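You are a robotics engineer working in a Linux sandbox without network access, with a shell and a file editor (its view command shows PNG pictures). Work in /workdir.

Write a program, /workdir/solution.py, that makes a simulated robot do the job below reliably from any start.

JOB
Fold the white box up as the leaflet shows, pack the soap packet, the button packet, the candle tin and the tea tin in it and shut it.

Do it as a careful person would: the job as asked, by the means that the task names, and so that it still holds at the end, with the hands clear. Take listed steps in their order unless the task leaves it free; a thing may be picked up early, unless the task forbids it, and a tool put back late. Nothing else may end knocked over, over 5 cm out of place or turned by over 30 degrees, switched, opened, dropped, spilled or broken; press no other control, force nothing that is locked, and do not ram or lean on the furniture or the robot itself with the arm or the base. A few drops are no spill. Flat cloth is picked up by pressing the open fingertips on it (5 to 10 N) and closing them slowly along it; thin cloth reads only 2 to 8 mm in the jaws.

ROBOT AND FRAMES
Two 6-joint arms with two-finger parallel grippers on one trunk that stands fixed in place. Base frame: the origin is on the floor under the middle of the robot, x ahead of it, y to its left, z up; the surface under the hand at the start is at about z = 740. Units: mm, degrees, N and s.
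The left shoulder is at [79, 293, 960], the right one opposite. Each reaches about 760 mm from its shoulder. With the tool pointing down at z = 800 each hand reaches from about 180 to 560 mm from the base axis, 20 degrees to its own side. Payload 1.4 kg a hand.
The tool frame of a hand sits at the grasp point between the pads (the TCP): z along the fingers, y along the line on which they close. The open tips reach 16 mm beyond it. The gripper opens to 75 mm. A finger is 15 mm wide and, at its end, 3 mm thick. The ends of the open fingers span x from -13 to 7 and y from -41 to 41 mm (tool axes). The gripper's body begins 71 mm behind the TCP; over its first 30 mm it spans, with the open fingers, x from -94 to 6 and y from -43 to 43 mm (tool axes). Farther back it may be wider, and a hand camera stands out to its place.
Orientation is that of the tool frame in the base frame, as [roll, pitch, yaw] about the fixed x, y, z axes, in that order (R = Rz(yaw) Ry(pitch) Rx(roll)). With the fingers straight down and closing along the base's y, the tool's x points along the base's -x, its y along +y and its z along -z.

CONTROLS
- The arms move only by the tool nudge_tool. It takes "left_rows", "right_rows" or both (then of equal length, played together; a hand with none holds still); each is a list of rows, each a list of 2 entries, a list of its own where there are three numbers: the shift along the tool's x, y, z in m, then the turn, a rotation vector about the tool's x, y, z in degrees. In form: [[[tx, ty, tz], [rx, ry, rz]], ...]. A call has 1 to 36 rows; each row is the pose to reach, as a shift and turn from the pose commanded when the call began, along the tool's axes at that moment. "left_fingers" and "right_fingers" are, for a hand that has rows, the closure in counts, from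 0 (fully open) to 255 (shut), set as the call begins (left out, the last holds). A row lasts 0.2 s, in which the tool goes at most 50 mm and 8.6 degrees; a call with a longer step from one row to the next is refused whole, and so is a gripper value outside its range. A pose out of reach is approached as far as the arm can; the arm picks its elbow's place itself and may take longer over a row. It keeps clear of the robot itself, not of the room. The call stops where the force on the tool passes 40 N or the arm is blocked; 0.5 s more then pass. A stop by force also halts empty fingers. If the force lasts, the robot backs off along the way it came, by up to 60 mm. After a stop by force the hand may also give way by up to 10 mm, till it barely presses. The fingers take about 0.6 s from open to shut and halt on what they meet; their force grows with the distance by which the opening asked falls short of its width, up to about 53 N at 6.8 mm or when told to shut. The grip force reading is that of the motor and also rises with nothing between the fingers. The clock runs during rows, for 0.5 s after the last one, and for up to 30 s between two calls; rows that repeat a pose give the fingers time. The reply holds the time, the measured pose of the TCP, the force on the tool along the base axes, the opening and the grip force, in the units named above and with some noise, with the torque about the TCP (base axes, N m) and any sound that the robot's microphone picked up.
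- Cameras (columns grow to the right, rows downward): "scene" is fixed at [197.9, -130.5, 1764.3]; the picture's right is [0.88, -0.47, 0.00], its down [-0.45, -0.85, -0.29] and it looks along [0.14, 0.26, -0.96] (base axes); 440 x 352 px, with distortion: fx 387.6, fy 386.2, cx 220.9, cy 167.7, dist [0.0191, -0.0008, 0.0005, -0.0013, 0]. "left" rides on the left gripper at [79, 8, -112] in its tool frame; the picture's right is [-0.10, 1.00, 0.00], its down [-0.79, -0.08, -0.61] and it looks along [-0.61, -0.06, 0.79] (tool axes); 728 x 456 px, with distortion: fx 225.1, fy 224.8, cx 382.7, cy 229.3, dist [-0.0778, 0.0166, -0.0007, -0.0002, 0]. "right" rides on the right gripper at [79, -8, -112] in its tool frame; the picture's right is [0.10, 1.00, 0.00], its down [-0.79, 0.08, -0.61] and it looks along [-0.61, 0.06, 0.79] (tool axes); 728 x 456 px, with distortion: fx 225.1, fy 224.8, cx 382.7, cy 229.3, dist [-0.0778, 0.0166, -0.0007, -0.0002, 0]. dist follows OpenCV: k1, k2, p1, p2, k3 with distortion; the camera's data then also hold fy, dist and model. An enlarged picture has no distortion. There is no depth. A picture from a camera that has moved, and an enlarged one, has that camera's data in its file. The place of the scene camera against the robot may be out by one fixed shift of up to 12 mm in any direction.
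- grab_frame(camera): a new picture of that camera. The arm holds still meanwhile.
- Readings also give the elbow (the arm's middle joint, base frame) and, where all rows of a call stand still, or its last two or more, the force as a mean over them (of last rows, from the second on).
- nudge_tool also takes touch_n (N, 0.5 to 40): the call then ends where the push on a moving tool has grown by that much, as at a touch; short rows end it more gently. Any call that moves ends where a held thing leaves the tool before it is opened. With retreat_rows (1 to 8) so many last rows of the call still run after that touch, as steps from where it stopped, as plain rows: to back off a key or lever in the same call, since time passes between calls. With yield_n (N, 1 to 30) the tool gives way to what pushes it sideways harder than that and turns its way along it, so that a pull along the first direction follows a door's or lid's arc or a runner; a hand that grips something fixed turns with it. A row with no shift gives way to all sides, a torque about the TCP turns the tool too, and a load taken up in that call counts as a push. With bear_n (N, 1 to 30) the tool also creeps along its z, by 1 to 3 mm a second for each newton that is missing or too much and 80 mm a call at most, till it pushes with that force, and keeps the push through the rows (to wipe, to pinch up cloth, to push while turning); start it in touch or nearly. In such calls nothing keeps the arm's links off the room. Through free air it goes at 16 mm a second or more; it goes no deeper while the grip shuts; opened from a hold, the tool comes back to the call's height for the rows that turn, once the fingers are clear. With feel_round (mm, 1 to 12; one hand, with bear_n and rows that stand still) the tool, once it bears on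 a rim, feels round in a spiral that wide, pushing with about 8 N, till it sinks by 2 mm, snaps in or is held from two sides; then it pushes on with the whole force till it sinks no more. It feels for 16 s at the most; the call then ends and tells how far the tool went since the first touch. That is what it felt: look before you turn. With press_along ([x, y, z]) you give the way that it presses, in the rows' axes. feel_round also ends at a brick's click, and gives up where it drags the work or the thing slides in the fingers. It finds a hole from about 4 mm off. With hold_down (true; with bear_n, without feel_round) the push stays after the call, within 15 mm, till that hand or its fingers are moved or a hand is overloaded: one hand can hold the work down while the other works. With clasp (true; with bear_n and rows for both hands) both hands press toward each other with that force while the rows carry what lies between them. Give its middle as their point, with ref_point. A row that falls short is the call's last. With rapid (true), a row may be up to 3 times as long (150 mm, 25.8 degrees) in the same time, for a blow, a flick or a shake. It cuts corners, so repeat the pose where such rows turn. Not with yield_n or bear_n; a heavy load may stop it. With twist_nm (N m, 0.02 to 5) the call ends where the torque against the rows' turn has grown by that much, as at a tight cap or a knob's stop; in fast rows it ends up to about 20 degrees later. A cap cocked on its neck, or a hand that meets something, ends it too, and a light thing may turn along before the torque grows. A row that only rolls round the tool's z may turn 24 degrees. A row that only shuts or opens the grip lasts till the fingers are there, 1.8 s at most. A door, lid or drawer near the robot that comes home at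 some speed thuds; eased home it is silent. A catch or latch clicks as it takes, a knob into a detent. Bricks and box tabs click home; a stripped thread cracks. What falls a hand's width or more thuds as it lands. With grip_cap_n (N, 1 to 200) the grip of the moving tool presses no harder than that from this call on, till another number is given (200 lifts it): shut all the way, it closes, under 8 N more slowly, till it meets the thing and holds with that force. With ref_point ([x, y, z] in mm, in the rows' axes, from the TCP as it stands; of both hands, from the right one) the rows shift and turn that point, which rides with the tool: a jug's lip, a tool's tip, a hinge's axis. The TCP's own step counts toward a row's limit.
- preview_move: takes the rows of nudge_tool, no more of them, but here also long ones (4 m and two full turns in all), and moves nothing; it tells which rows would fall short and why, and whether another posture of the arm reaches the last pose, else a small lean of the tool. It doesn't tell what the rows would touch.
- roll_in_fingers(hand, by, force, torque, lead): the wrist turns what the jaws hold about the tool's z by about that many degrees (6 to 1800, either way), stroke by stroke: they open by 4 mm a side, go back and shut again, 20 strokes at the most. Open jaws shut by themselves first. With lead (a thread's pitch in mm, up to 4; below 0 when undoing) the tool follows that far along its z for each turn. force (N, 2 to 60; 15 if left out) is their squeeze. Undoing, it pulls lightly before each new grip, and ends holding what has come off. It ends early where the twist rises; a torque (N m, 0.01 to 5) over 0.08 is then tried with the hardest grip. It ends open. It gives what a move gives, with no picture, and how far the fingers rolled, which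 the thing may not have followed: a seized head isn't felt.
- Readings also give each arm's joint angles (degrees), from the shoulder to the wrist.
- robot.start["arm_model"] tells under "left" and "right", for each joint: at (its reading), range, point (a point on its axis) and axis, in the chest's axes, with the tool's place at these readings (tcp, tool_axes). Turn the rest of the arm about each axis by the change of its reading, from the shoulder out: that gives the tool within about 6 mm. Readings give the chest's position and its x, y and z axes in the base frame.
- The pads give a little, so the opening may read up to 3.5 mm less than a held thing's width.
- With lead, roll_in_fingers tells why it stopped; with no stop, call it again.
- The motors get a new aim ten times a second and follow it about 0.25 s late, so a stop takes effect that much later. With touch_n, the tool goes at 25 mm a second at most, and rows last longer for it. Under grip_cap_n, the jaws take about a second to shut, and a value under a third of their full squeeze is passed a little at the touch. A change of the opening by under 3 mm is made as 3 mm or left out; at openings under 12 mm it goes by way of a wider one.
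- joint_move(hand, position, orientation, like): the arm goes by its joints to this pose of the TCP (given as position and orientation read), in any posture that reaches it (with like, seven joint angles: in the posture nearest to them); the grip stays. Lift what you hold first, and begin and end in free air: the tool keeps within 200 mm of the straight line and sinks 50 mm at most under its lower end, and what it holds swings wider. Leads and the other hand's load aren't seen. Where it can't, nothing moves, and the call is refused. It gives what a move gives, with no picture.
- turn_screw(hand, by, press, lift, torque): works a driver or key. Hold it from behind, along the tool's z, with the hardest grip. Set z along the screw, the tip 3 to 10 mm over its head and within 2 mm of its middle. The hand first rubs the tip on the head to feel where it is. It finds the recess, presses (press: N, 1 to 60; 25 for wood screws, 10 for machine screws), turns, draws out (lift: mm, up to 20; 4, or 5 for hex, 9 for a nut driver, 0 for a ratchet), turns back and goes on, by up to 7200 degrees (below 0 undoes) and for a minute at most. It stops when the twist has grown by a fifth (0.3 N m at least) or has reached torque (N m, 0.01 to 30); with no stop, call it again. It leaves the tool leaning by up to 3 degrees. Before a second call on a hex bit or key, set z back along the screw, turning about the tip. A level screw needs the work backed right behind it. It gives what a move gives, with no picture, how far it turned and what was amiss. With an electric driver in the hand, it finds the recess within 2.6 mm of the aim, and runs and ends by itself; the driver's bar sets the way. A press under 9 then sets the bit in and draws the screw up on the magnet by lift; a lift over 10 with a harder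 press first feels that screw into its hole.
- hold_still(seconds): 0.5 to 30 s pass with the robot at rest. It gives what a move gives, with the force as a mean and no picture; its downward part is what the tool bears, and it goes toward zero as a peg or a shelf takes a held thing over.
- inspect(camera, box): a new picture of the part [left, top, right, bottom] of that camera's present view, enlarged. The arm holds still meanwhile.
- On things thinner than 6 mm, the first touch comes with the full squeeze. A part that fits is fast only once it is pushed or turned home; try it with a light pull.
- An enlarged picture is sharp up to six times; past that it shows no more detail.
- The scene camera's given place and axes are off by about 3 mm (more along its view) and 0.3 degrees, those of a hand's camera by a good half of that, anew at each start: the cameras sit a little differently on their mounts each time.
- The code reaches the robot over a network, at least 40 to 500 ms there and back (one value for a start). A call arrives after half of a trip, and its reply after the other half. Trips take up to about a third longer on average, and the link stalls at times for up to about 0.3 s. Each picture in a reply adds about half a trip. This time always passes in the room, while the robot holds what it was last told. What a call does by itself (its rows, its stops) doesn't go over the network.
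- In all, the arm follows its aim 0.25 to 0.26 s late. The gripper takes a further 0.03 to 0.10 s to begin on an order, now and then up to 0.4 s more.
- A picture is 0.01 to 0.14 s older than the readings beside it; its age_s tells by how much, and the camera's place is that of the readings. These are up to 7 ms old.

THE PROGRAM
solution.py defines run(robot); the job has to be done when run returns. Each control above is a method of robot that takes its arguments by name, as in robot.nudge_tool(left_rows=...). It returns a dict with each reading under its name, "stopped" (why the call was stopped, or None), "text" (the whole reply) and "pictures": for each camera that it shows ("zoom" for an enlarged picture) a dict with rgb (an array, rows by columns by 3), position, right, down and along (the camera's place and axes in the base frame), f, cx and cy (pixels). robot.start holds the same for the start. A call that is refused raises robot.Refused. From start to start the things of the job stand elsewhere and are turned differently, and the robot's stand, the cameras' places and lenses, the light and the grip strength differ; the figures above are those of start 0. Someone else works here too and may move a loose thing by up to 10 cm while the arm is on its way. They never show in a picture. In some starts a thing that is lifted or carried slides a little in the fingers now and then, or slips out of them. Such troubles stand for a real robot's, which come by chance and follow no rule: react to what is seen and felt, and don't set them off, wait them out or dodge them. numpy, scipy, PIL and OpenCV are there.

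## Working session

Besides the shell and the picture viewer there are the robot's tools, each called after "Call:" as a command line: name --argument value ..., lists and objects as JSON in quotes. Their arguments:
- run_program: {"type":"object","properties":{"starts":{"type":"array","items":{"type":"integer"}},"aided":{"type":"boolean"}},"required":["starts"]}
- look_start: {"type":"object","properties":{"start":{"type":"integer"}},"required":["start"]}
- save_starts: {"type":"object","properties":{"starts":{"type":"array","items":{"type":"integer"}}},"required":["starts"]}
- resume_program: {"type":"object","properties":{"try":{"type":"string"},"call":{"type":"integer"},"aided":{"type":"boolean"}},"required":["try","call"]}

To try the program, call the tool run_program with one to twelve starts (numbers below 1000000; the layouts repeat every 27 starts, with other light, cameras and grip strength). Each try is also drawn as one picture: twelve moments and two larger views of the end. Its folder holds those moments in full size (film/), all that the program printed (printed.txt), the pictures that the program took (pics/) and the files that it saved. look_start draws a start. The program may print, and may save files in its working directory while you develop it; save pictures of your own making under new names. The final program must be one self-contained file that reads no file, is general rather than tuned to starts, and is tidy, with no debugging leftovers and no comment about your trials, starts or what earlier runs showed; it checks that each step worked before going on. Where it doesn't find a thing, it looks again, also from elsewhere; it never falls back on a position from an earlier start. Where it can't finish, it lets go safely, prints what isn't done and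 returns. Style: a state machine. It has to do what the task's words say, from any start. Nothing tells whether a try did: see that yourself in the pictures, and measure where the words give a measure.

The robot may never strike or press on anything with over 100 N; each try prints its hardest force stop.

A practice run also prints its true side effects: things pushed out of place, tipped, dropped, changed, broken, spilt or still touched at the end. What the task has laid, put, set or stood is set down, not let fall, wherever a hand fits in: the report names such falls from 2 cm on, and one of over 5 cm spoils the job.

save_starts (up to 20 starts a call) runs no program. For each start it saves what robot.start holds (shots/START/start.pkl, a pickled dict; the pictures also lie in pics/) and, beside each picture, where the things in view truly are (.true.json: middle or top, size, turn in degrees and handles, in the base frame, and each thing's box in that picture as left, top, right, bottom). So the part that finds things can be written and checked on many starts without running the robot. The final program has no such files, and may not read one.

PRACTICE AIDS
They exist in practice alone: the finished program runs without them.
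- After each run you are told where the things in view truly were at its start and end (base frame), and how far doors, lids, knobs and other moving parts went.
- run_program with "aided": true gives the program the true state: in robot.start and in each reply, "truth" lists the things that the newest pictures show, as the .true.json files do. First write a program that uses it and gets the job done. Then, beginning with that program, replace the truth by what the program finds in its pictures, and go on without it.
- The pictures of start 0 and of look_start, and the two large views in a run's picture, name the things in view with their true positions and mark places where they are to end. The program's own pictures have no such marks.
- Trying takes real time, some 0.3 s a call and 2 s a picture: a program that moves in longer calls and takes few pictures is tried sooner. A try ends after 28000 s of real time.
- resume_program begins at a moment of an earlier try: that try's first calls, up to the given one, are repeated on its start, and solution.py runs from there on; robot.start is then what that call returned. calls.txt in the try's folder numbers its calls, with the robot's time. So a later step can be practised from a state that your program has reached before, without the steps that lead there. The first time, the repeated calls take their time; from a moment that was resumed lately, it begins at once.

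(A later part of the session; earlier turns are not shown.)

```bash
cd /workdir && ls -la . src tools && wc -l src/*.py && cat src/geom.py src/model.py
```

```text
.:
total 188
drwxr-xr-x 10 agent agent   4096 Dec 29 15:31 .
drwxr-xr-x 22 root  root    4096 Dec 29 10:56 ..
drwxr-xr-x  2 agent agent   4096 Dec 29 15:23 exp
drwxr-xr-x  3 agent agent   4096 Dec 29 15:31 old
drwxr-xr-x  2 agent agent   4096 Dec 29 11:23 pics
drwxr-xr-x 48 agent agent   4096 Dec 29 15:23 runs
drwxr-xr-x 33 agent agent   4096 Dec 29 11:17 shots
-rw-r--r--  1 agent agent 136736 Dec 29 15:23 solution.py
drwxr-xr-x  2 agent agent   4096 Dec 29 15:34 src
drwxr-xr-x  3 agent agent   4096 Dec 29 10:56 start0
drwxr-xr-x  2 agent agent   4096 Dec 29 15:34 tools

src:
total 92
drwxr-xr-x  2 agent agent  4096 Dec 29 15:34 .
drwxr-xr-x 10 agent agent  4096 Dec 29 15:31 ..
-rw-r--r--  1 agent agent  9696 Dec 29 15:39 arm.py
-rw-r--r--  1 agent agent  2583 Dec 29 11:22 base0.py
-rw-r--r--  1 agent agent  1573 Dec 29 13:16 devrig.py
-rw-r--r--  1 agent agent  7036 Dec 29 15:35 find.py
-rw-r--r--  1 agent agent 19938 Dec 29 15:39 fold.py
-rw-r--r--  1 agent agent  3727 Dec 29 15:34 geom.py
-rw-r--r--  1 agent agent  6639 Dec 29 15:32 model.py
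-rw-r--r--  1 agent agent  8560 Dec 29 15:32 track.py
-rw-r--r--  1 agent agent  8467 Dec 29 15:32 view.py

tools:
total 44
drwxr-xr-x  2 agent agent 4096 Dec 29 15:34 .
drwxr-xr-x 10 agent agent 4096 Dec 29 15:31 ..
-rw-r--r--  1 agent agent  545 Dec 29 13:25 clash.py
-rw-r--r--  1 agent agent 1510 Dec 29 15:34 dev.py
-rw-r--r--  1 agent agent 1695 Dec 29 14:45 dry.py
-rwxr-xr-x  1 agent agent  214 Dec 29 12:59 head.sh
-rw-r--r--  1 agent agent  237 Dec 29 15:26 looks.py
-rw-r--r--  1 agent agent  439 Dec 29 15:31 mk.py
-rw-r--r--  1 agent agent  704 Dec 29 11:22 mont.py
-rw-r--r--  1 agent agent 1546 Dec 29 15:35 t_find.py
-rw-r--r--  1 agent agent 1626 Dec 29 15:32 t_follow.py
  191 src/arm.py
   48 src/base0.py
   33 src/devrig.py
  133 src/find.py
  359 src/fold.py
  110 src/geom.py
  148 src/model.py
  156 src/track.py
  147 src/view.py
 1325 total
import numpy as np
import cv2
from scipy.optimize import least_squares
from scipy.spatial.transform import Rotation

HANDS = ('left', 'right')
OTHER = {'left': 'right', 'right': 'left'}
SIDE = {'left': 1.0, 'right': -1.0}
TABLE = 740.0
X, Y, Z = np.eye(3)
DOWN = np.diag([-1.0, 1.0, -1.0])       # fingers straight down, closing along y


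# ---------------------------------------------------------------- geometry

def unit(v):
    v = np.asarray(v, float)
    return v / np.linalg.norm(v)


def turn(vector):
    """Rotation matrix of a rotation vector in degrees."""
    return cv2.Rodrigues(np.radians(np.asarray(vector, float)))[0]


def turn_of(R):
    """Rotation vector in degrees of a rotation matrix."""
    return np.degrees(Rotation.from_matrix(R[:3, :3]).as_rotvec())


def pose(p, R=np.eye(3)):
    T = np.eye(4)
    T[:3, :3], T[:3, 3] = R, p
    return T


def inverse(T):
    return pose(-T[:3, :3].T @ T[:3, 3], T[:3, :3].T)


def apply(T, points):
    return np.asarray(points, float) @ T[:3, :3].T + T[:3, 3]


def about(point, vector):
    """The motion that turns about a point by a rotation vector."""
    R = turn(vector)
    return pose(point - R @ np.asarray(point, float), R)


def blend(A, B, t):
    return pose(A[:3, 3] + t * (B[:3, 3] - A[:3, 3]), turn(t * turn_of(B[:3, :3] @ A[:3, :3].T)) @ A[:3, :3])


def difference(A, B):
    """Shift (mm) and turn (degrees) that lead from pose B to pose A."""
    return np.r_[A[:3, 3] - B[:3, 3], turn_of(A[:3, :3] @ B[:3, :3].T)]


def moved(T, d):
    return pose(T[:3, 3] + d[:3], turn(d[3:]) @ T[:3, :3])


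def wrap(angle):
    return (angle + 180.0) % 360.0 - 180.0


class Kinematics:
    """The six joints of one arm."""

    def __init__(self, start, hand):
        model = start['arm_model'][hand]
        self.used = [i for i, axis in enumerate(model['axis']) if np.any(axis)]
        chest = pose(np.round(start['chest position']), np.array(start['chest axes']).T)
        self.at = np.array(model['at'])[self.used]
        self.low, self.high = np.array(model['range'])[self.used].T
        self.points = apply(chest, np.array(model['point'])[self.used])
        self.axes = np.array([unit(chest[:3, :3] @ model['axis'][i]) for i in self.used])
        self.tool = chest @ pose(model['tcp'], Rotation.from_matrix(np.array(model['tool_axes']).T).as_matrix())

    def chain(self, q):
        """Tool pose, and point and axis of every joint."""
        T, points, axes = np.eye(4), [], []
        for point, axis, angle in zip(self.points, self.axes, q - self.at):
            points.append(apply(T, point))
            axes.append(T[:3, :3] @ axis)
            T = T @ about(point, axis * angle)
        return T @ self.tool, np.array(points), np.array(axes)

    def jacobian(self, q):
        """Tool pose, and its shift (mm) and turn (degrees) for a degree of each joint."""
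        T, points, axes = self.chain(q)
        return T, np.vstack([np.radians(np.cross(axes, T[:3, 3] - points)).T, axes.T])

    def solve(self, goal, q):
        """Joint angles for a pose, found from q on, and the room (degrees) left to the nearest joint's end."""
        q = np.array(q, float)
        weight = np.array([1, 1, 1, 3, 3, 3.0])
        for _ in range(40):
            T, J = self.jacobian(q)
            error = difference(goal, T) * weight
            if np.abs(error).max() < 0.02:
                return q, min((q - self.low).min(), (self.high - q).min())
            J = J * weight[:, None]
            step = np.linalg.solve(J.T @ J + 0.01 * np.eye(6), J.T @ error)
            q += step * min(1.0, 20.0 / np.abs(step).max())
        return q, -99.0


CUBE = np.array([(x, y, z) for x in (-1, 1) for y in (-1, 1) for z in (-1, 1)], float)


# ---------------------------------------------------------------- the box
# Box frame: origin under the middle of the floor, u toward the lid, v to the left, w up.

CARD = 2.8


def _both(half):
    return half + [(u, -v) for u, v in reversed(half)]


def _panels():
    """name: (parent, point on the crease, its axis, outline on the flat blank)."""
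    panels = {
        'floor': (None, (0, 0), Z, _both([(69, 96.5), (-69.2, 96.5)])),
        'front': ('floor', (-69.2, 0), Y, _both([(-69.2, 97), (-75, 98.4), (-116.2, 98.4)])),
        'rim': ('front', (-116.2, 0), Y, _both([(-116.2, 94.4), (-123, 94)])),
        'inner': ('rim', (-123, 0), Y, _both([(-123, 94), (-168.7, 91), (-168.7, 69.5), (-171.6, 67.5),
                                              (-171.6, 37.5), (-168.7, 35.5)])),
        'back': ('floor', (69, 0), -Y, _both([(116.2, 97), (69, 97)])),
        'lid': ('back', (116.2, 0), -Y, _both([(244.3, 93.3), (116.2, 93.3)])),
        'flap': ('lid', (244.3, 0), -Y, _both([(284.1, 75.9), (244.3, 87.6)])),
    }
    for hand in HANDS:
        s = SIDE[hand]
        for name, parent, point, axis, outline in (
                ('side', 'floor', (0, 96.5), s * X, [(66.2, 96.5), (66.2, 143.8), (-66.2, 143.8), (-66.2, 96.5)]),
                ('front ear', hand + ' side', (-65.7, 120), Y,
                 [(-66.2, 100), (-66.2, 142.1), (-105.9, 142.1), (-126.1, 132.1), (-126.1, 100)]),
                ('back ear', hand + ' side', (65.7, 120), -Y,
                 [(120.9, 100), (120.9, 132.1), (100.9, 142.1), (66.2, 142.1), (66.2, 100)]),
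                ('wing', 'lid', (180, 92.2), s * X,
                 [(238.7, 93.3), (223.5, 131.4), (166.2, 131.4), (150.9, 124), (138.5, 116), (130.1, 108.4),
                  (124.7, 100.3), (123.1, 93.3)])):
            panels[hand + ' ' + name] = (parent, (point[0], s * point[1]), axis, [(u, s * v) for u, v in outline])
    return panels


PANELS = _panels()
CREASES = [name for name in PANELS if name != 'floor']
SLOTS = [[(-64.8, s * 35), (-60.3, s * 35), (-60.3, s * 71.7), (-64.8, s * 71.7)] for s in (1, -1)]


def lineage(name):
    """A panel and those that join it to the floor."""
    return [] if name == 'floor' else [name] + lineage(PANELS[name][0])


def _counterclockwise(outline):
    outline = np.array(outline, np.float32)
    return outline if cv2.contourArea(outline, True) > 0 else outline[::-1]


def _inside(outline, points):
    """Which of the points (n x 2) lie in the polygon."""
    a, b = outline[:, None], np.roll(outline, -1, 0)[:, None]
    x, y = points[:, 0], points[:, 1]
    crosses = (a[..., 1] > y) != (b[..., 1] > y)
    at = a[..., 0] + (y - a[..., 1]) * (b[..., 0] - a[..., 0]) / (b[..., 1] - a[..., 1] + 1e-9)
    return (crosses & (x < at)).sum(0) % 2 == 1


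OUTLINES = {name: _counterclockwise(panel[3]).astype(float) for name, panel in PANELS.items()}


def _edge_samples(spacing=4.0):
    """Points along the panels' edges: panel, place, outward normal, and the crease that the edge is (or '')."""
    rows = []
    loops = list(OUTLINES.items()) + [('floor', _counterclockwise(slot)[::-1].astype(float)) for slot in SLOTS]
    for name, outline in loops:
        for a, b in zip(outline, np.roll(outline, -1, 0)):
            length = np.linalg.norm(b - a)
            if length < 4.0:
                continue
            out = np.array([b[1] - a[1], a[0] - b[0]]) / length
            n = max(1, int(length / spacing))
            for t in (np.arange(n) + 0.5) / n:
                p = a + t * (b - a)
                joined = [other for other, o in OUTLINES.items() if other != name and _inside(o, (p + 0.6 * out)[None])[0]]
                crease = '' if not joined else joined[0] if PANELS[joined[0]][0] == name else name
                rows.append((name, p, out, crease))
    return [np.array(column) for column in zip(*rows)]


EDGE_PANEL, EDGE_POINT, EDGE_OUT, EDGE_CREASE = _edge_samples()
EDGE_INDEX = np.array([list(PANELS).index(name) for name in EDGE_PANEL])


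class Box:
    """Where the box stands and how far each crease is folded."""

    def __init__(self, place, angles=None):
        self.place = place
        self.angles = dict.fromkeys(CREASES, 0.0) | (angles or {})
        self._frames = None

    def folded(self, angles):
        return Box(self.place, self.angles | angles)

    def frames(self):
        """For each panel, the motion that takes its points on the flat blank to the room."""
        if self._frames is None:
            frames = self._frames = {'floor': self.place}
            for name in CREASES:
                parent, point, axis, _ = PANELS[name]
                frames[name] = frames[parent] @ about(np.array([*point, CARD / 2]), axis * self.angles[name])
        return self._frames

    def point(self, u, v, w=0.0, panel='floor'):
        return apply(self.frames()[panel], [u, v, w])

    def hits(self, origin, points):
        """For the rays from origin through points: the nearest panel's distance, with 1 at the points."""
        nearest = np.full(len(points), np.inf)
        for name, frame in self.frames().items():
            back = inverse(frame)
            o, p = apply(back, origin), apply(back, points)
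            t = (CARD / 2 - o[2]) / (p[:, 2] - o[2] + 1e-9)
            at = o[:2] + t[:, None] * (p[:, :2] - o[:2])
            hit = (t > 0) & _inside(OUTLINES[name], at)
            if name == 'floor':
                hit &= ~((np.abs(at[:, 0] + 62.5) < 2.3) & (np.abs(np.abs(at[:, 1]) - 53.3) < 18.4))
            nearest = np.where(hit, np.minimum(nearest, t), nearest)
        return nearest


# ---------------------------------------------------------------- the gripper

FINGER_SLICES = [(16, -4, 3), (-8, -27, 8), (-30, -47, 20), (-42, -63, 28), (-55, -94, 28), (-70, -94, 28)]


def gripper_parts(gap):
    """Convex parts of a hand (corners, tool frame)."""
    parts = []
    for s in (1, -1):
        rings = [[(x, s * (gap / 2 + y), z) for x in (7, back) for y in (0, thick)] for z, back, thick in FINGER_SLICES]
        parts += [np.array(a + b, float) for a, b in zip(rings, rings[1:])]
    for xs, ys, zs in (((-94, 8), (-46, 46), (-90, -60)), ((-82, -14), (-31, 31), (-150, -90))):
        parts.append(np.array([(x, y, z) for x in xs for y in ys for z in zs], float))
    return parts


def bracket_parts():
    """The camera on its stalk, and the wrist's motors."""
    return [np.array([(x, y, z) for x in xs for y in ys for z in zs], float)
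            for xs, ys, zs in (((-20, 75), (-13, 13), (-125, -113)), ((70, 102), (-20, 20), (-136, -104)),
                               ((-110, 22), (-66, 66), (-215, -135)))]
```

```bash
cd /workdir && cat src/view.py src/arm.py src/track.py
```

```text
# ---------------------------------------------------------------- pictures

class View:
    """A picture with the pose of its camera (x right, y down, z along the view).

    The card is warmer in colour than the table, in light and shade alike, and its cut edges are warmer still.
    """

    def __init__(self, picture):
        axes = np.array([picture['right'], picture['down'], picture['along']]).T
        self.told = pose(picture['position'], Rotation.from_matrix(axes).as_matrix())
        self.place = self.told.copy()
        self.focal = np.array([picture['f'], picture.get('fy', picture['f'])])
        self.centre = np.array([picture['cx'], picture['cy']])
        self.dist = np.array(picture.get('dist', np.zeros(5)), float)
        self.rgb = picture['rgb']
        level = np.log(cv2.GaussianBlur(self.rgb.astype(np.float32), (0, 0), 0.8) + 6.0)
        self.light = level.mean(2)
        self.tint = level[..., [0, 2]] - level[..., 1:2]
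        self.warm = level[..., 0] - level[..., 2]
        self.hidden = np.zeros(self.light.shape, np.uint8)
        self.smoothed = {}

    @property
    def eye(self):
        return self.place[:3, 3]

    def project(self, points):
        """Pixels of points; NaN for those behind the camera or far outside its view."""
        c = apply(inverse(self.place), points)
        z = np.where(c[..., 2] > 5.0, c[..., 2], np.nan)
        x, y = c[..., 0] / z, c[..., 1] / z
        r2 = x * x + y * y
        r2 = np.where(r2 < 9.0, r2, np.nan)
        k1, k2, p1, p2, k3 = self.dist
        radial = 1 + r2 * (k1 + r2 * (k2 + r2 * k3))
        bent = np.stack([x * radial + 2 * p1 * x * y + p2 * (r2 + 2 * x * x),
                         y * radial + p1 * (r2 + 2 * y * y) + 2 * p2 * x * y], -1)
        return bent * self.focal + self.centre - 0.5

    def on_level(self, pixel, height):
        """The point at a height that a pixel shows."""
        K = np.array([[self.focal[0], 0, self.centre[0] - 0.5], [0, self.focal[1], self.centre[1] - 0.5], [0, 0, 1]])
        criteria = (cv2.TERM_CRITERIA_COUNT, 25, 0)
        flat = cv2.undistortPointsIter(np.array([[pixel]], float), K, self.dist, None, None, criteria)[0, 0]
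        ray = self.place[:3, :3] @ [*flat, 1.0]
        return self.eye + ray * (height - self.eye[2]) / ray[2]

    def sample(self, image, pixels, outside=np.nan):
        pixels = np.nan_to_num(pixels, nan=-99.0).astype(np.float32)
        return cv2.remap(image, pixels[..., 0], pixels[..., 1], cv2.INTER_LINEAR, borderValue=(outside,) * 4)

    def masked(self, image):
        return np.where(self.hidden.reshape(image.shape[:2] + (1,) * (image.ndim - 2)), np.float32('nan'), image)

    def hide(self, tool, parts, margin):
        """Leave out the pixels that a hand covers, with a margin in mm."""
        for part in parts:
            middle = part.mean(0)
            corners = apply(tool, part + margin * np.sign(part - middle))
            t = np.linspace(0, 1, 5)[:, None, None, None]
            pixels = self.project((corners[:, None] * t + corners[None] * (1 - t)).reshape(-1, 3))
            pixels = pixels[np.isfinite(pixels[:, 0])]
            if len(pixels) > 2:
                cv2.fillConvexPoly(self.hidden, cv2.convexHull(np.round(pixels).astype(np.int32)), 1)

    def edge_strength(self, pixels, normals, cut, blur):
        """How much the pixels look like the card's outline, or like a cut edge: about 1 or more if they do."""
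        if blur not in self.smoothed:
            self.smoothed[blur] = [self.masked(cv2.GaussianBlur(image, (0, 0), blur))
                                   for image in (self.warm, self.warm + 0.3 * self.light)]
        warm, card = self.smoothed[blur]
        near, far = normals * (0.8 + 1.3 * blur), normals * (2.5 + 2.0 * blur)
        step = self.sample(card, pixels - near) - self.sample(card, pixels + near)
        ridge = self.sample(warm, pixels) - np.maximum(self.sample(warm, pixels - far), self.sample(warm, pixels + far))
        return np.where(cut, ridge * (9.0 + 3.0 * blur), step * 11.0)


class Edges:
    """The samples of the box's edges that a view should show: outlines against the table, and cut edges that face it."""

    def __init__(self, box, view, without=()):
        frames = np.array(list(box.frames().values()))[EDGE_INDEX]
        R = frames[:, :3, :3]
        middle = np.einsum('nij,nj->ni', R, np.c_[EDGE_POINT, np.full(len(R), CARD / 2)]) + frames[:, :3, 3]
        out = np.einsum('nij,nj->ni', R[:, :, :2], EDGE_OUT)
        to_eye = view.eye - middle
        distance = np.linalg.norm(to_eye, axis=1)
        width = CARD * np.einsum('ni,ni->n', out, to_eye) * view.focal[0] / distance ** 2
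        cut = (EDGE_CREASE == '') & (width > 0.9)
        depth = CARD / 2 * (1 + ~cut * np.sign(np.einsum('ni,ni->n', R[:, :, 2], to_eye)))
        points = middle + R[:, :, 2] * (depth - CARD / 2)[:, None]
        along = np.cross(R[:, :, 2], out)
        across = np.cross(along, to_eye)
        across *= (np.sign(np.einsum('ni,ni->n', across, out)) / np.linalg.norm(across, axis=1))[:, None]
        pixels = view.project(points)
        bent = np.array([abs(box.angles[name]) > 35 if name else True for name in EDGE_CREASE])
        k = np.flatnonzero(bent & ~np.isin(EDGE_PANEL, without) & (view.sample(view.hidden, pixels[None], 1)[0] == 0))
        behind = (box.hits(view.eye, points[k] + 2.0 * across[k]) - 1) * distance[k]
        before = (box.hits(view.eye, points[k] - 0.8 * across[k]) - 1) * distance[k]
        k = k[np.where(cut[k], behind > 5.0, np.isinf(behind)) & (before > -9.0)]
        self.index, self.depth, self.points, self.pixels, self.cut = k, depth[k], points[k], pixels[k], cut[k]
        self.tangents = view.project(points[k] + along[k]) - self.pixels
        normals = self.tangents[:, ::-1] * [1, -1] / (np.linalg.norm(self.tangents, axis=1)[:, None] + 1e-9)
        outward = np.einsum('ni,ni->n', normals, view.project(points[k] + across[k]) - self.pixels)
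        self.normals = normals * np.sign(outward)[:, None]
        self.view = view

    def scores(self, motions, blur, every=1):
        """How well the edges lie on those of the picture after each of the motions."""
        if not len(self.index):
            return np.zeros(len(motions))
        points = self.points[::every] @ motions[:, :3, :3].transpose(0, 2, 1) + motions[:, None, :3, 3]
        strength = self.view.edge_strength(self.view.project(points), self.normals[::every], self.cut[::every], blur)
        return np.nansum(np.clip(strength, 0, 1) - 0.35, axis=1)

    def match(self, reach):
        """Look across each edge, up to reach pixels, for where the picture has it."""
        steps = np.arange(-reach - 0.5, reach + 0.6, 0.5)
        self.found, self.expected = np.zeros((2, len(self.index)), bool)
        self.seen = self.pixels
        if not len(self.index):
            return self
        lines = self.pixels + steps[:, None, None] * self.normals
        strength = np.mean([self.view.edge_strength(lines + t * self.tangents, self.normals, self.cut, 0.6)
                            for t in (-1.3, 0.0, 1.3)], axis=0)
        before, here, after = strength[:-2], strength[1:-1], strength[2:]
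        merit = np.where((here >= before) & (here > after), np.minimum(here, 2.0), 0.0)
        best = (merit * (1 - 0.5 * (steps[1:-1, None] / (reach + 1)) ** 2)).argmax(0), np.arange(len(self.index))
        a, b, c = before[best], here[best], after[best]
        offset = steps[1:-1][best[0]] + 0.25 * (a - c) / np.minimum(a - 2 * b + c, -1e-6)
        self.expected = np.isfinite(strength[len(steps) // 2 - 2:len(steps) // 2 + 3]).all(0)
        self.found = self.expected & (merit[best] > 0.45)
        self.seen = self.pixels + offset[:, None] * self.normals
        return self

    def errors(self, box):
        """For each edge sample found: its place, how far (pixels) the model lies from it, and that error's gradient."""
        index = self.index[self.found]
        frames = np.array(list(box.frames().values()))[EDGE_INDEX[index]]
        points = np.einsum('nij,nj->ni', frames[:, :3, :3], np.c_[EDGE_POINT[index], self.depth[self.found]])
        points += frames[:, :3, 3]
        pixels = self.view.project(points + np.r_[np.zeros((1, 3)), 0.1 * np.eye(3)][:, None])
        errors = np.nan_to_num(np.einsum('kni,ni->kn', pixels - self.seen[self.found], self.normals[self.found]))
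        return points, errors[0], (errors[1:] - errors[0]).T / 0.1


# ---------------------------------------------------------------- the arms

TIP = np.array([1.5, 0.0, 16.0])        # between the fingers' ends


class Failure(Exception):
    """Something went wrong that another try may mend."""


class Arm(Kinematics):
    """One arm: what it reads, what it was told, and where its hand truly is."""

    BACKLASH = np.array([0.11, 0.0, 0.0, 0.05, 0.05, 0.03])
    STIFFNESS = np.radians([72.0, 72.0, 72.0, 10.5, 10.5, 7.0])     # N m for a degree

    def __init__(self, start, hand):
        super().__init__(start, hand)
        self.hand = hand
        self.offsets = np.zeros(6)          # degrees between the motors' readings and the links
        self.base = np.eye(4)               # how the arm's base stands against its model
        self.slack = np.zeros(6)            # where each link lies in its backlash
        self.take(start)
        self.told, self.told_q, self.home = self.reading, self.q, self.q
        self.strain = np.zeros(6)           # degrees of the command that only serve to push

    def take(self, reply):
        angles = reply[self.hand + '_orientation']
        self.reading = pose(reply[self.hand + '_position'], Rotation.from_euler('xyz', angles, degrees=True).as_matrix())
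        self.q = self.solve(self.reading, np.array(reply[self.hand + '_joint angles'])[self.used])[0]
        self.joint_angles = list(reply[self.hand + '_joint angles'])
        self.gap = reply[self.hand + '_finger_gap']

    def sag(self, q):
        """Degrees that the joints give under the hand's weight."""
        T, points, axes = self.chain(q)
        lever = (apply(T, [-44, 0, -95]) - points) / 1000
        return np.einsum('ni,ni->n', axes, np.cross(lever, -10.0 * Z)) * [0, 0, 0.1, 0.45, 0.35, 0]

    def true_chain(self, q):
        """Like chain, for the motors' angles q, with all that is known of the arm's errors."""
        T, points, axes = self.chain(q + self.offsets + self.sag(q))
        return self.base @ T, apply(self.base, points), axes @ self.base[:3, :3].T

    @property
    def place(self):
        """Where the hand truly is."""
        return self.true_chain(self.q + self.slack)[0]

    @property
    def aim(self):
        """Where the hand would truly be if it had followed its command."""
        return self.true_chain(self.told_q - self.strain)[0]

    def strain_for(self, q, force, tip):
        """How far the command must lie beyond q for a point of the tool to push with a force."""
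        T, points, axes = self.true_chain(q)
        return np.einsum('ni,ni->n', axes, np.cross((apply(T, tip) - points) / 1000, force)) / self.STIFFNESS

    def push(self, tip=TIP):
        """The force with which a point of the tool pushes, from how far the joints lag behind their command."""
        slopes = np.array([self.strain_for(self.q, axis, tip) for axis in np.eye(3)]).T
        return np.linalg.lstsq(slopes, self.told_q - self.q, rcond=None)[0]

    def motors_for(self, goal, near):
        """The motors' angles that truly put the hand at goal, and the room left to the joints' ends."""
        links, room = self.solve(inverse(self.base) @ goal, near + self.offsets)
        q = links - self.offsets - self.sag(links)
        return q, min((q - self.low).min(), (self.high - q).min()) if room > -90 else room

    def clearance(self, q):
        """How far (mm) the hand and the wrist stay off the robot's own body."""
        T, points, _ = self.chain(q)
        parts = [(apply(T, [79, 0, -112]), 42), (apply(T, [-94, 0, -70]), 50), (T[:3, 3], 30), (points[4], 68), (points[3], 85)]
        return min(np.hypot(max(p[0] - 150, 0), max(p[2] - 840, 0)) - size for p, size in parts)

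    def reaches(self, path):
        """Whether the hand gets to each of these poses with room to spare."""
        q = self.home
        for goal in path:
            q, room = self.motors_for(goal, q)
            if room < 7 or self.clearance(q) < 5 or self.motors_for(pose(0.025 * (goal[:3, 3] - self.points[1])) @ goal, q)[1] < 0:
                return False
        return True

    def played(self, rows):
        """The arm has been told these motor angles."""
        for q, self.strain in rows:
            self.slack = np.clip(self.slack - 0.3 * (q + self.strain - self.told_q), -self.BACKLASH, self.BACKLASH)
            self.told_q = q + self.strain
        self.told = self.chain(self.told_q)[0]


class Rig:
    """Both arms. Paths are true poses of the hands in the base frame."""

    def __init__(self, robot):
        self.robot = robot
        self.arms = {hand: Arm(robot.start, hand) for hand in HANDS}
        self.heard = ''

    def call(self, control, **arguments):
        try:
            reply = getattr(self.robot, control)(**arguments)
        except self.robot.Refused as refusal:
            raise Failure(f'{control} was refused: {refusal}')
        if control != 'preview_move':
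            self.heard += reply.get('heard') or ''
            for arm in self.arms.values():
                arm.take(reply)
        return reply

    def plan(self, paths, speed, spin, pushes):
        """Motor angles and strain for each row along the paths, which are played side by side, leg for leg."""
        legs = max(len(path) for path in paths.values())
        paths = {hand: [self.arms[hand].aim] + path + path[-1:] * (legs - len(path)) for hand, path in paths.items()}
        strains = {}
        for hand, path in paths.items():
            arm, (forces, tip) = self.arms[hand], pushes.get(hand, (np.zeros(3), TIP))
            q, strains[hand] = arm.told_q - arm.strain, [arm.strain]
            for goal, force in zip(path[1:], np.broadcast_to(forces, (legs, 3))):
                q = arm.motors_for(goal, q)[0] if force.any() else q
                strains[hand].append(arm.strain_for(q, force, tip))
        clock = [0.0]
        for leg in range(legs):
            time = 0.01
            for hand, path in paths.items():
                d, more = difference(path[leg + 1], path[leg]), np.abs(strains[hand][leg + 1] - strains[hand][leg]).max()
                time = max(time, np.linalg.norm(d[:3]) / speed + more / 25.0, np.linalg.norm(d[3:]) / spin + more / 10.0)
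            clock.append(clock[-1] + time / 0.2)
            if clock[-1] - clock[-2] > 0.7:
                clock[-1] = np.ceil(clock[-1])
        rows = {hand: [(self.arms[hand].told_q - self.arms[hand].strain, None)] for hand in paths}
        for t in np.minimum(np.arange(1, np.ceil(clock[-1]) + 1), clock[-1]):
            leg = min(np.searchsorted(clock, t) - 1, legs - 1)
            part = (t - clock[leg]) / (clock[leg + 1] - clock[leg])
            for hand, path in paths.items():
                goal = blend(path[leg], path[leg + 1], part)
                q, room = self.arms[hand].motors_for(goal, rows[hand][-1][0])
                if room < 1.5:
                    raise Failure(f'the {hand} hand cannot reach {goal[:3, 3].round()}')
                rows[hand].append((q, (1 - part) * strains[hand][leg] + part * strains[hand][leg + 1]))
        return {hand: qs[1:] for hand, qs in rows.items()}

    def move(self, paths, speed=150.0, spin=38.0, gaps=None, dwell=0, pushes=None, **options):
        """Move the hands through their poses, at so many mm and degrees a second.

        gaps: the openings (mm) to set at the beginning. dwell: rows to stand still at the end.
        pushes: for a hand, the force to push with (or one for each pose) and the point of the tool that pushes.
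        """
        paths = {hand: path if isinstance(path, list) else [path] for hand, path in paths.items()}
        for hand, gap in (gaps or {}).items():
            paths.setdefault(hand, [self.arms[hand].aim])
            options[hand + '_fingers'] = int(round(np.clip(255 * (1 - gap / 75), 0, 255)))
        rows = {hand: qs + qs[-1:] * dwell for hand, qs in self.plan(paths, speed, spin, pushes or {}).items()}
        for first in range(0, len(next(iter(rows.values()))), 36):
            part = {}
            for hand, qs in rows.items():
                arm = self.arms[hand]
                steps = [inverse(arm.told) @ arm.chain(q + strain)[0] for q, strain in qs[first:first + 36]]
                part[hand + '_rows'] = [[(T[:3, 3] / 1000).tolist(), turn_of(T).tolist()] for T in steps]
            preview = self.call('preview_move', **part)['text']
            if 'fall short' in preview:
                raise Failure(preview)
            stopped = self.call('nudge_tool', **part, **options)['stopped']
            if stopped:
                for arm in self.arms.values():
                    arm.played([(arm.q, np.zeros(6))])
                raise Failure(stopped)
            for hand, qs in rows.items():
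                self.arms[hand].played(qs[first:first + 36])

    def grip(self, hand, gap, force=200.0):
        """Set the fingers of a hand that stands free, and give the opening that they come to."""
        self.move({}, gaps={hand: gap}, dwell=3 if force > 15 else 7, grip_cap_n=force)
        return self.arms[hand].gap

    def wait(self, seconds):
        self.call('hold_still', seconds=seconds)

    def picture(self, hand):
        return self.call('grab_frame', camera=hand)['pictures'][hand]

    def settle(self):
        """After a stop the commanded poses are only roughly known: command, in free air, those that are read."""
        for hand, arm in self.arms.items():
            T, q = arm.reading, arm.q
            angles = Rotation.from_matrix(T[:3, :3]).as_euler('xyz', degrees=True)
            self.call('joint_move', hand=hand, position=T[:3, 3].tolist(), orientation=angles.tolist(), like=arm.joint_angles)
            arm.played([(q, np.zeros(6))])


# ---------------------------------------------------------------- following the box

ANCESTORS = np.array([[crease in lineage(name) for crease in CREASES] for name in PANELS])


class Tracker:
    """Fits the box, the arms' errors and the cameras' mounts to pictures, and keeps how sure each of them is.

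    The state's parts: the box's shift and turn, its creases, and each arm's joint offsets, camera mount and base.
    """
    PLACE, FOLDS = slice(0, 6), slice(6, 20)
    JOINTS = {'left': slice(20, 26), 'right': slice(26, 32)}
    MOUNT = {'left': slice(32, 38), 'right': slice(38, 44)}
    BASE = {'left': slice(44, 50), 'right': slice(50, 56)}
    SIZE = 56
    PLAY = np.array([0.05, 0.05, 0.05, 0.1, 0.1, 0.1])    # degrees of backlash, anew in every picture

    def __init__(self, rig):
        self.rig, self.box = rig, None
        self.mounts = {hand: np.eye(4) for hand in HANDS}
        mount, joints, base = [1.3, 1.3, 1.3, 0.15, 0.15, 0.15], [1, 1, 1.5, 2.5, 2.5, 2.5], [8, 4, 3, 0.6, 0.8, 0.01]
        self.spread = np.diag(np.r_[40, 40, 0.3, 0.01, 0.01, 10, np.full(len(CREASES), 0.01), joints, joints,
                                    mount, mount, base, base] ** 2)
        self.found = self.expected = dict.fromkeys(PANELS, 0)

    def doubt(self, shift, spin, folds):
        """The box may have slid or turned, and its creases may have moved, by about so much."""
        self.spread[[0, 1, 5], [0, 1, 5]] += np.array([shift, shift, spin]) ** 2
        for name, degrees in folds.items():
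            k = self.FOLDS.start + CREASES.index(name)
            self.spread[k, k] += degrees ** 2

    def view(self, hand, picture):
        """The picture that a hand's camera has just taken, with the arms masked out."""
        view, own = View(picture), self.rig.arms[hand]
        view.hand, view.q, view.on_hand = hand, own.q + own.slack, inverse(own.reading) @ view.told
        self.seat(view)
        view.hide(own.place, gripper_parts(own.gap), 2.5)
        other = self.rig.arms[OTHER[hand]]
        view.hide(other.place, gripper_parts(other.gap) + bracket_parts(), 5.0)
        joints = other.true_chain(other.q)[1]
        for a, b in ((1, 2), (2, 3), (3, 4)):
            for p in np.linspace(joints[a], joints[b], 6):
                view.hide(pose(p), [42.0 * CUBE], 0.0)
        return view

    def seat(self, view, play=0.0):
        """Give a view its camera's true pose."""
        tool, view.joints, view.axes = self.rig.arms[view.hand].true_chain(view.q + play)
        view.place = tool @ view.on_hand @ self.mounts[view.hand]

    def save(self):
        return self.box, self.spread.copy(), dict(self.mounts), [(arm.offsets, arm.base) for arm in self.rig.arms.values()]

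    def restore(self, saved):
        self.box, self.spread, self.mounts = saved[0], saved[1].copy(), dict(saved[2])
        for arm, errors in zip(self.rig.arms.values(), saved[3]):
            arm.offsets, arm.base = errors

    def step(self, d):
        angles = {name: self.box.angles[name] + change for name, change in zip(CREASES, d[self.FOLDS])}
        self.box = Box(moved(self.box.place, d[self.PLACE]), angles)
        for hand, arm in self.rig.arms.items():
            arm.offsets = arm.offsets + d[self.JOINTS[hand]]
            shift, spin = d[self.BASE[hand]].reshape(2, 3)
            arm.base = pose(shift) @ about(arm.points[0], spin) @ arm.base
            self.mounts[hand] = self.mounts[hand] @ moved(np.eye(4), d[self.MOUNT[hand]])

    def slopes(self, edges):
        """The edges' errors, and how they change with the state and with the joints' play."""
        view = edges.view
        points, errors, gradient = edges.errors(self.box)

        def turning(centres, axes):
            return np.radians(np.einsum('nki,ki->nk', np.cross(points[:, None] - centres, gradient[:, None]), axes))

        J = np.zeros((len(errors), self.SIZE))
        J[:, self.PLACE] = np.c_[gradient, turning(self.box.place[None, :3, 3], np.eye(3))]
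        frames = self.box.frames()
        centres = np.array([apply(frames[name], [*PANELS[name][1], CARD / 2]) for name in CREASES])
        axes = np.array([frames[name][:3, :3] @ PANELS[name][2] for name in CREASES])
        J[:, self.FOLDS] = turning(centres, axes) * ANCESTORS[EDGE_INDEX[edges.index[edges.found]]]
        J[:, self.MOUNT[view.hand]] = -np.c_[gradient @ view.place[:3, :3], turning(view.eye[None], view.place[:3, :3].T)]
        J[:, self.JOINTS[view.hand]] = play = -turning(view.joints, view.axes)
        J[:, self.BASE[view.hand]] = -np.c_[gradient, turning(view.joints[:1], np.eye(3))]
        return errors, J, play

    def fit(self, views, reaches, apparent=None):
        """Bring the state to what the views show. Gives the share of the expected edges that were found in place.

        apparent: the box as each view seems to show it, where that is far from what the state would have it show.
        """
        size = self.SIZE + 6 * len(views)
        prior = np.diag(np.r_[np.zeros(self.SIZE), np.tile(self.PLAY ** -2, len(views))])
        prior[:self.SIZE, :self.SIZE] = np.linalg.inv(self.spread)
        total = np.zeros(size)
        plays = total[self.SIZE:].reshape(-1, 6)
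        for view in views:
            self.seat(view)
        for reach in reaches:
            matches = [Edges(box, view).match(reach) for view, box in zip(views, apparent or [self.box] * len(views))]
            for scale in [40.0, 20.0, 10.0] * bool(apparent) + [0.3 * reach] * 3:
                H, g, fitting = prior.copy(), prior @ total, []
                for k, edges in enumerate(matches):
                    errors, J, play = self.slopes(edges)
                    J = np.c_[J, np.zeros((len(J), 6 * k)), play, np.zeros((len(J), 6 * (len(views) - k - 1)))]
                    weight = 1 / (1 + (errors / scale) ** 2) ** 2 / (0.2 + 0.3 * reach) ** 2
                    H += J.T @ (J * weight[:, None])
                    g += J.T @ (weight * errors)
                    fitting.append(edges.index[edges.found][np.abs(errors) < 1.3])
                d = -np.linalg.solve(H, g)
                total += d
                self.step(d)
                for view, play in zip(views, plays):
                    self.seat(view, play)
            apparent = None
        self.spread = np.linalg.inv(H)[:self.SIZE, :self.SIZE]
        self.found, self.expected = (
            dict(zip(PANELS, np.bincount(EDGE_INDEX[np.concatenate(index)], minlength=len(PANELS))))
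            for index in (fitting, [edges.index[edges.expected] for edges in matches]))
        return sum(self.found.values()) / max(sum(self.expected.values()), 40)

    def search_place(self, views, steps, step, without):
        """Try the box at so many steps (mm) to each side, and turned a little, and keep the best place."""
        shifts = step * np.arange(-steps, steps + 1)
        spins = 0.45 * step * np.arange(-(steps // 2), steps // 2 + 1)
        middle = self.box.point(50, 0)
        motions = np.array([pose([x, y, 0]) @ spun for spun in [about(middle, spin * Z) for spin in spins]
                            for x in shifts for y in shifts])
        scores = sum(Edges(self.box, view, without).scores(motions, 0.55 * step, 3) for view in views)
        self.box = Box(motions[np.argmax(scores)] @ self.box.place, self.box.angles)

    def search_fold(self, views, name, low, high, without):
        """Try a crease at the angles from low to high, and keep the best."""
        boxes = [self.box.folded({name: angle}) for angle in np.arange(low, high + 1, 3.0)]
        scores = [sum(Edges(box, view, without).scores(np.eye(4)[None], 1.2)[0] for view in views) for box in boxes]
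        self.box = boxes[np.argmax(scores)]

    def follow(self, views, ranges, far=False):
        """Find the box again after it was handled; ranges holds the least and most angle of the creases in doubt."""
        def beyond(names):
            return [panel for panel in PANELS if set(lineage(panel)) & set(names)]

        for view in views:
            self.seat(view)
        names = [name for name in CREASES if name in ranges]
        if far:
            self.search_place(views, 14, 8.0, beyond(names))
        self.search_place(views, 7, 3.0, beyond(names))
        for k, name in enumerate(names):
            self.search_fold(views, name, *ranges[name], beyond(names[k + 1:]))
        bent = {name: 2.5 if name in ranges or abs(angle) > 3 else 0.2 for name, angle in self.box.angles.items()}
        self.doubt(15.0, 6.0, bent)
        return self.fit(views, (5, 3, 2))
```

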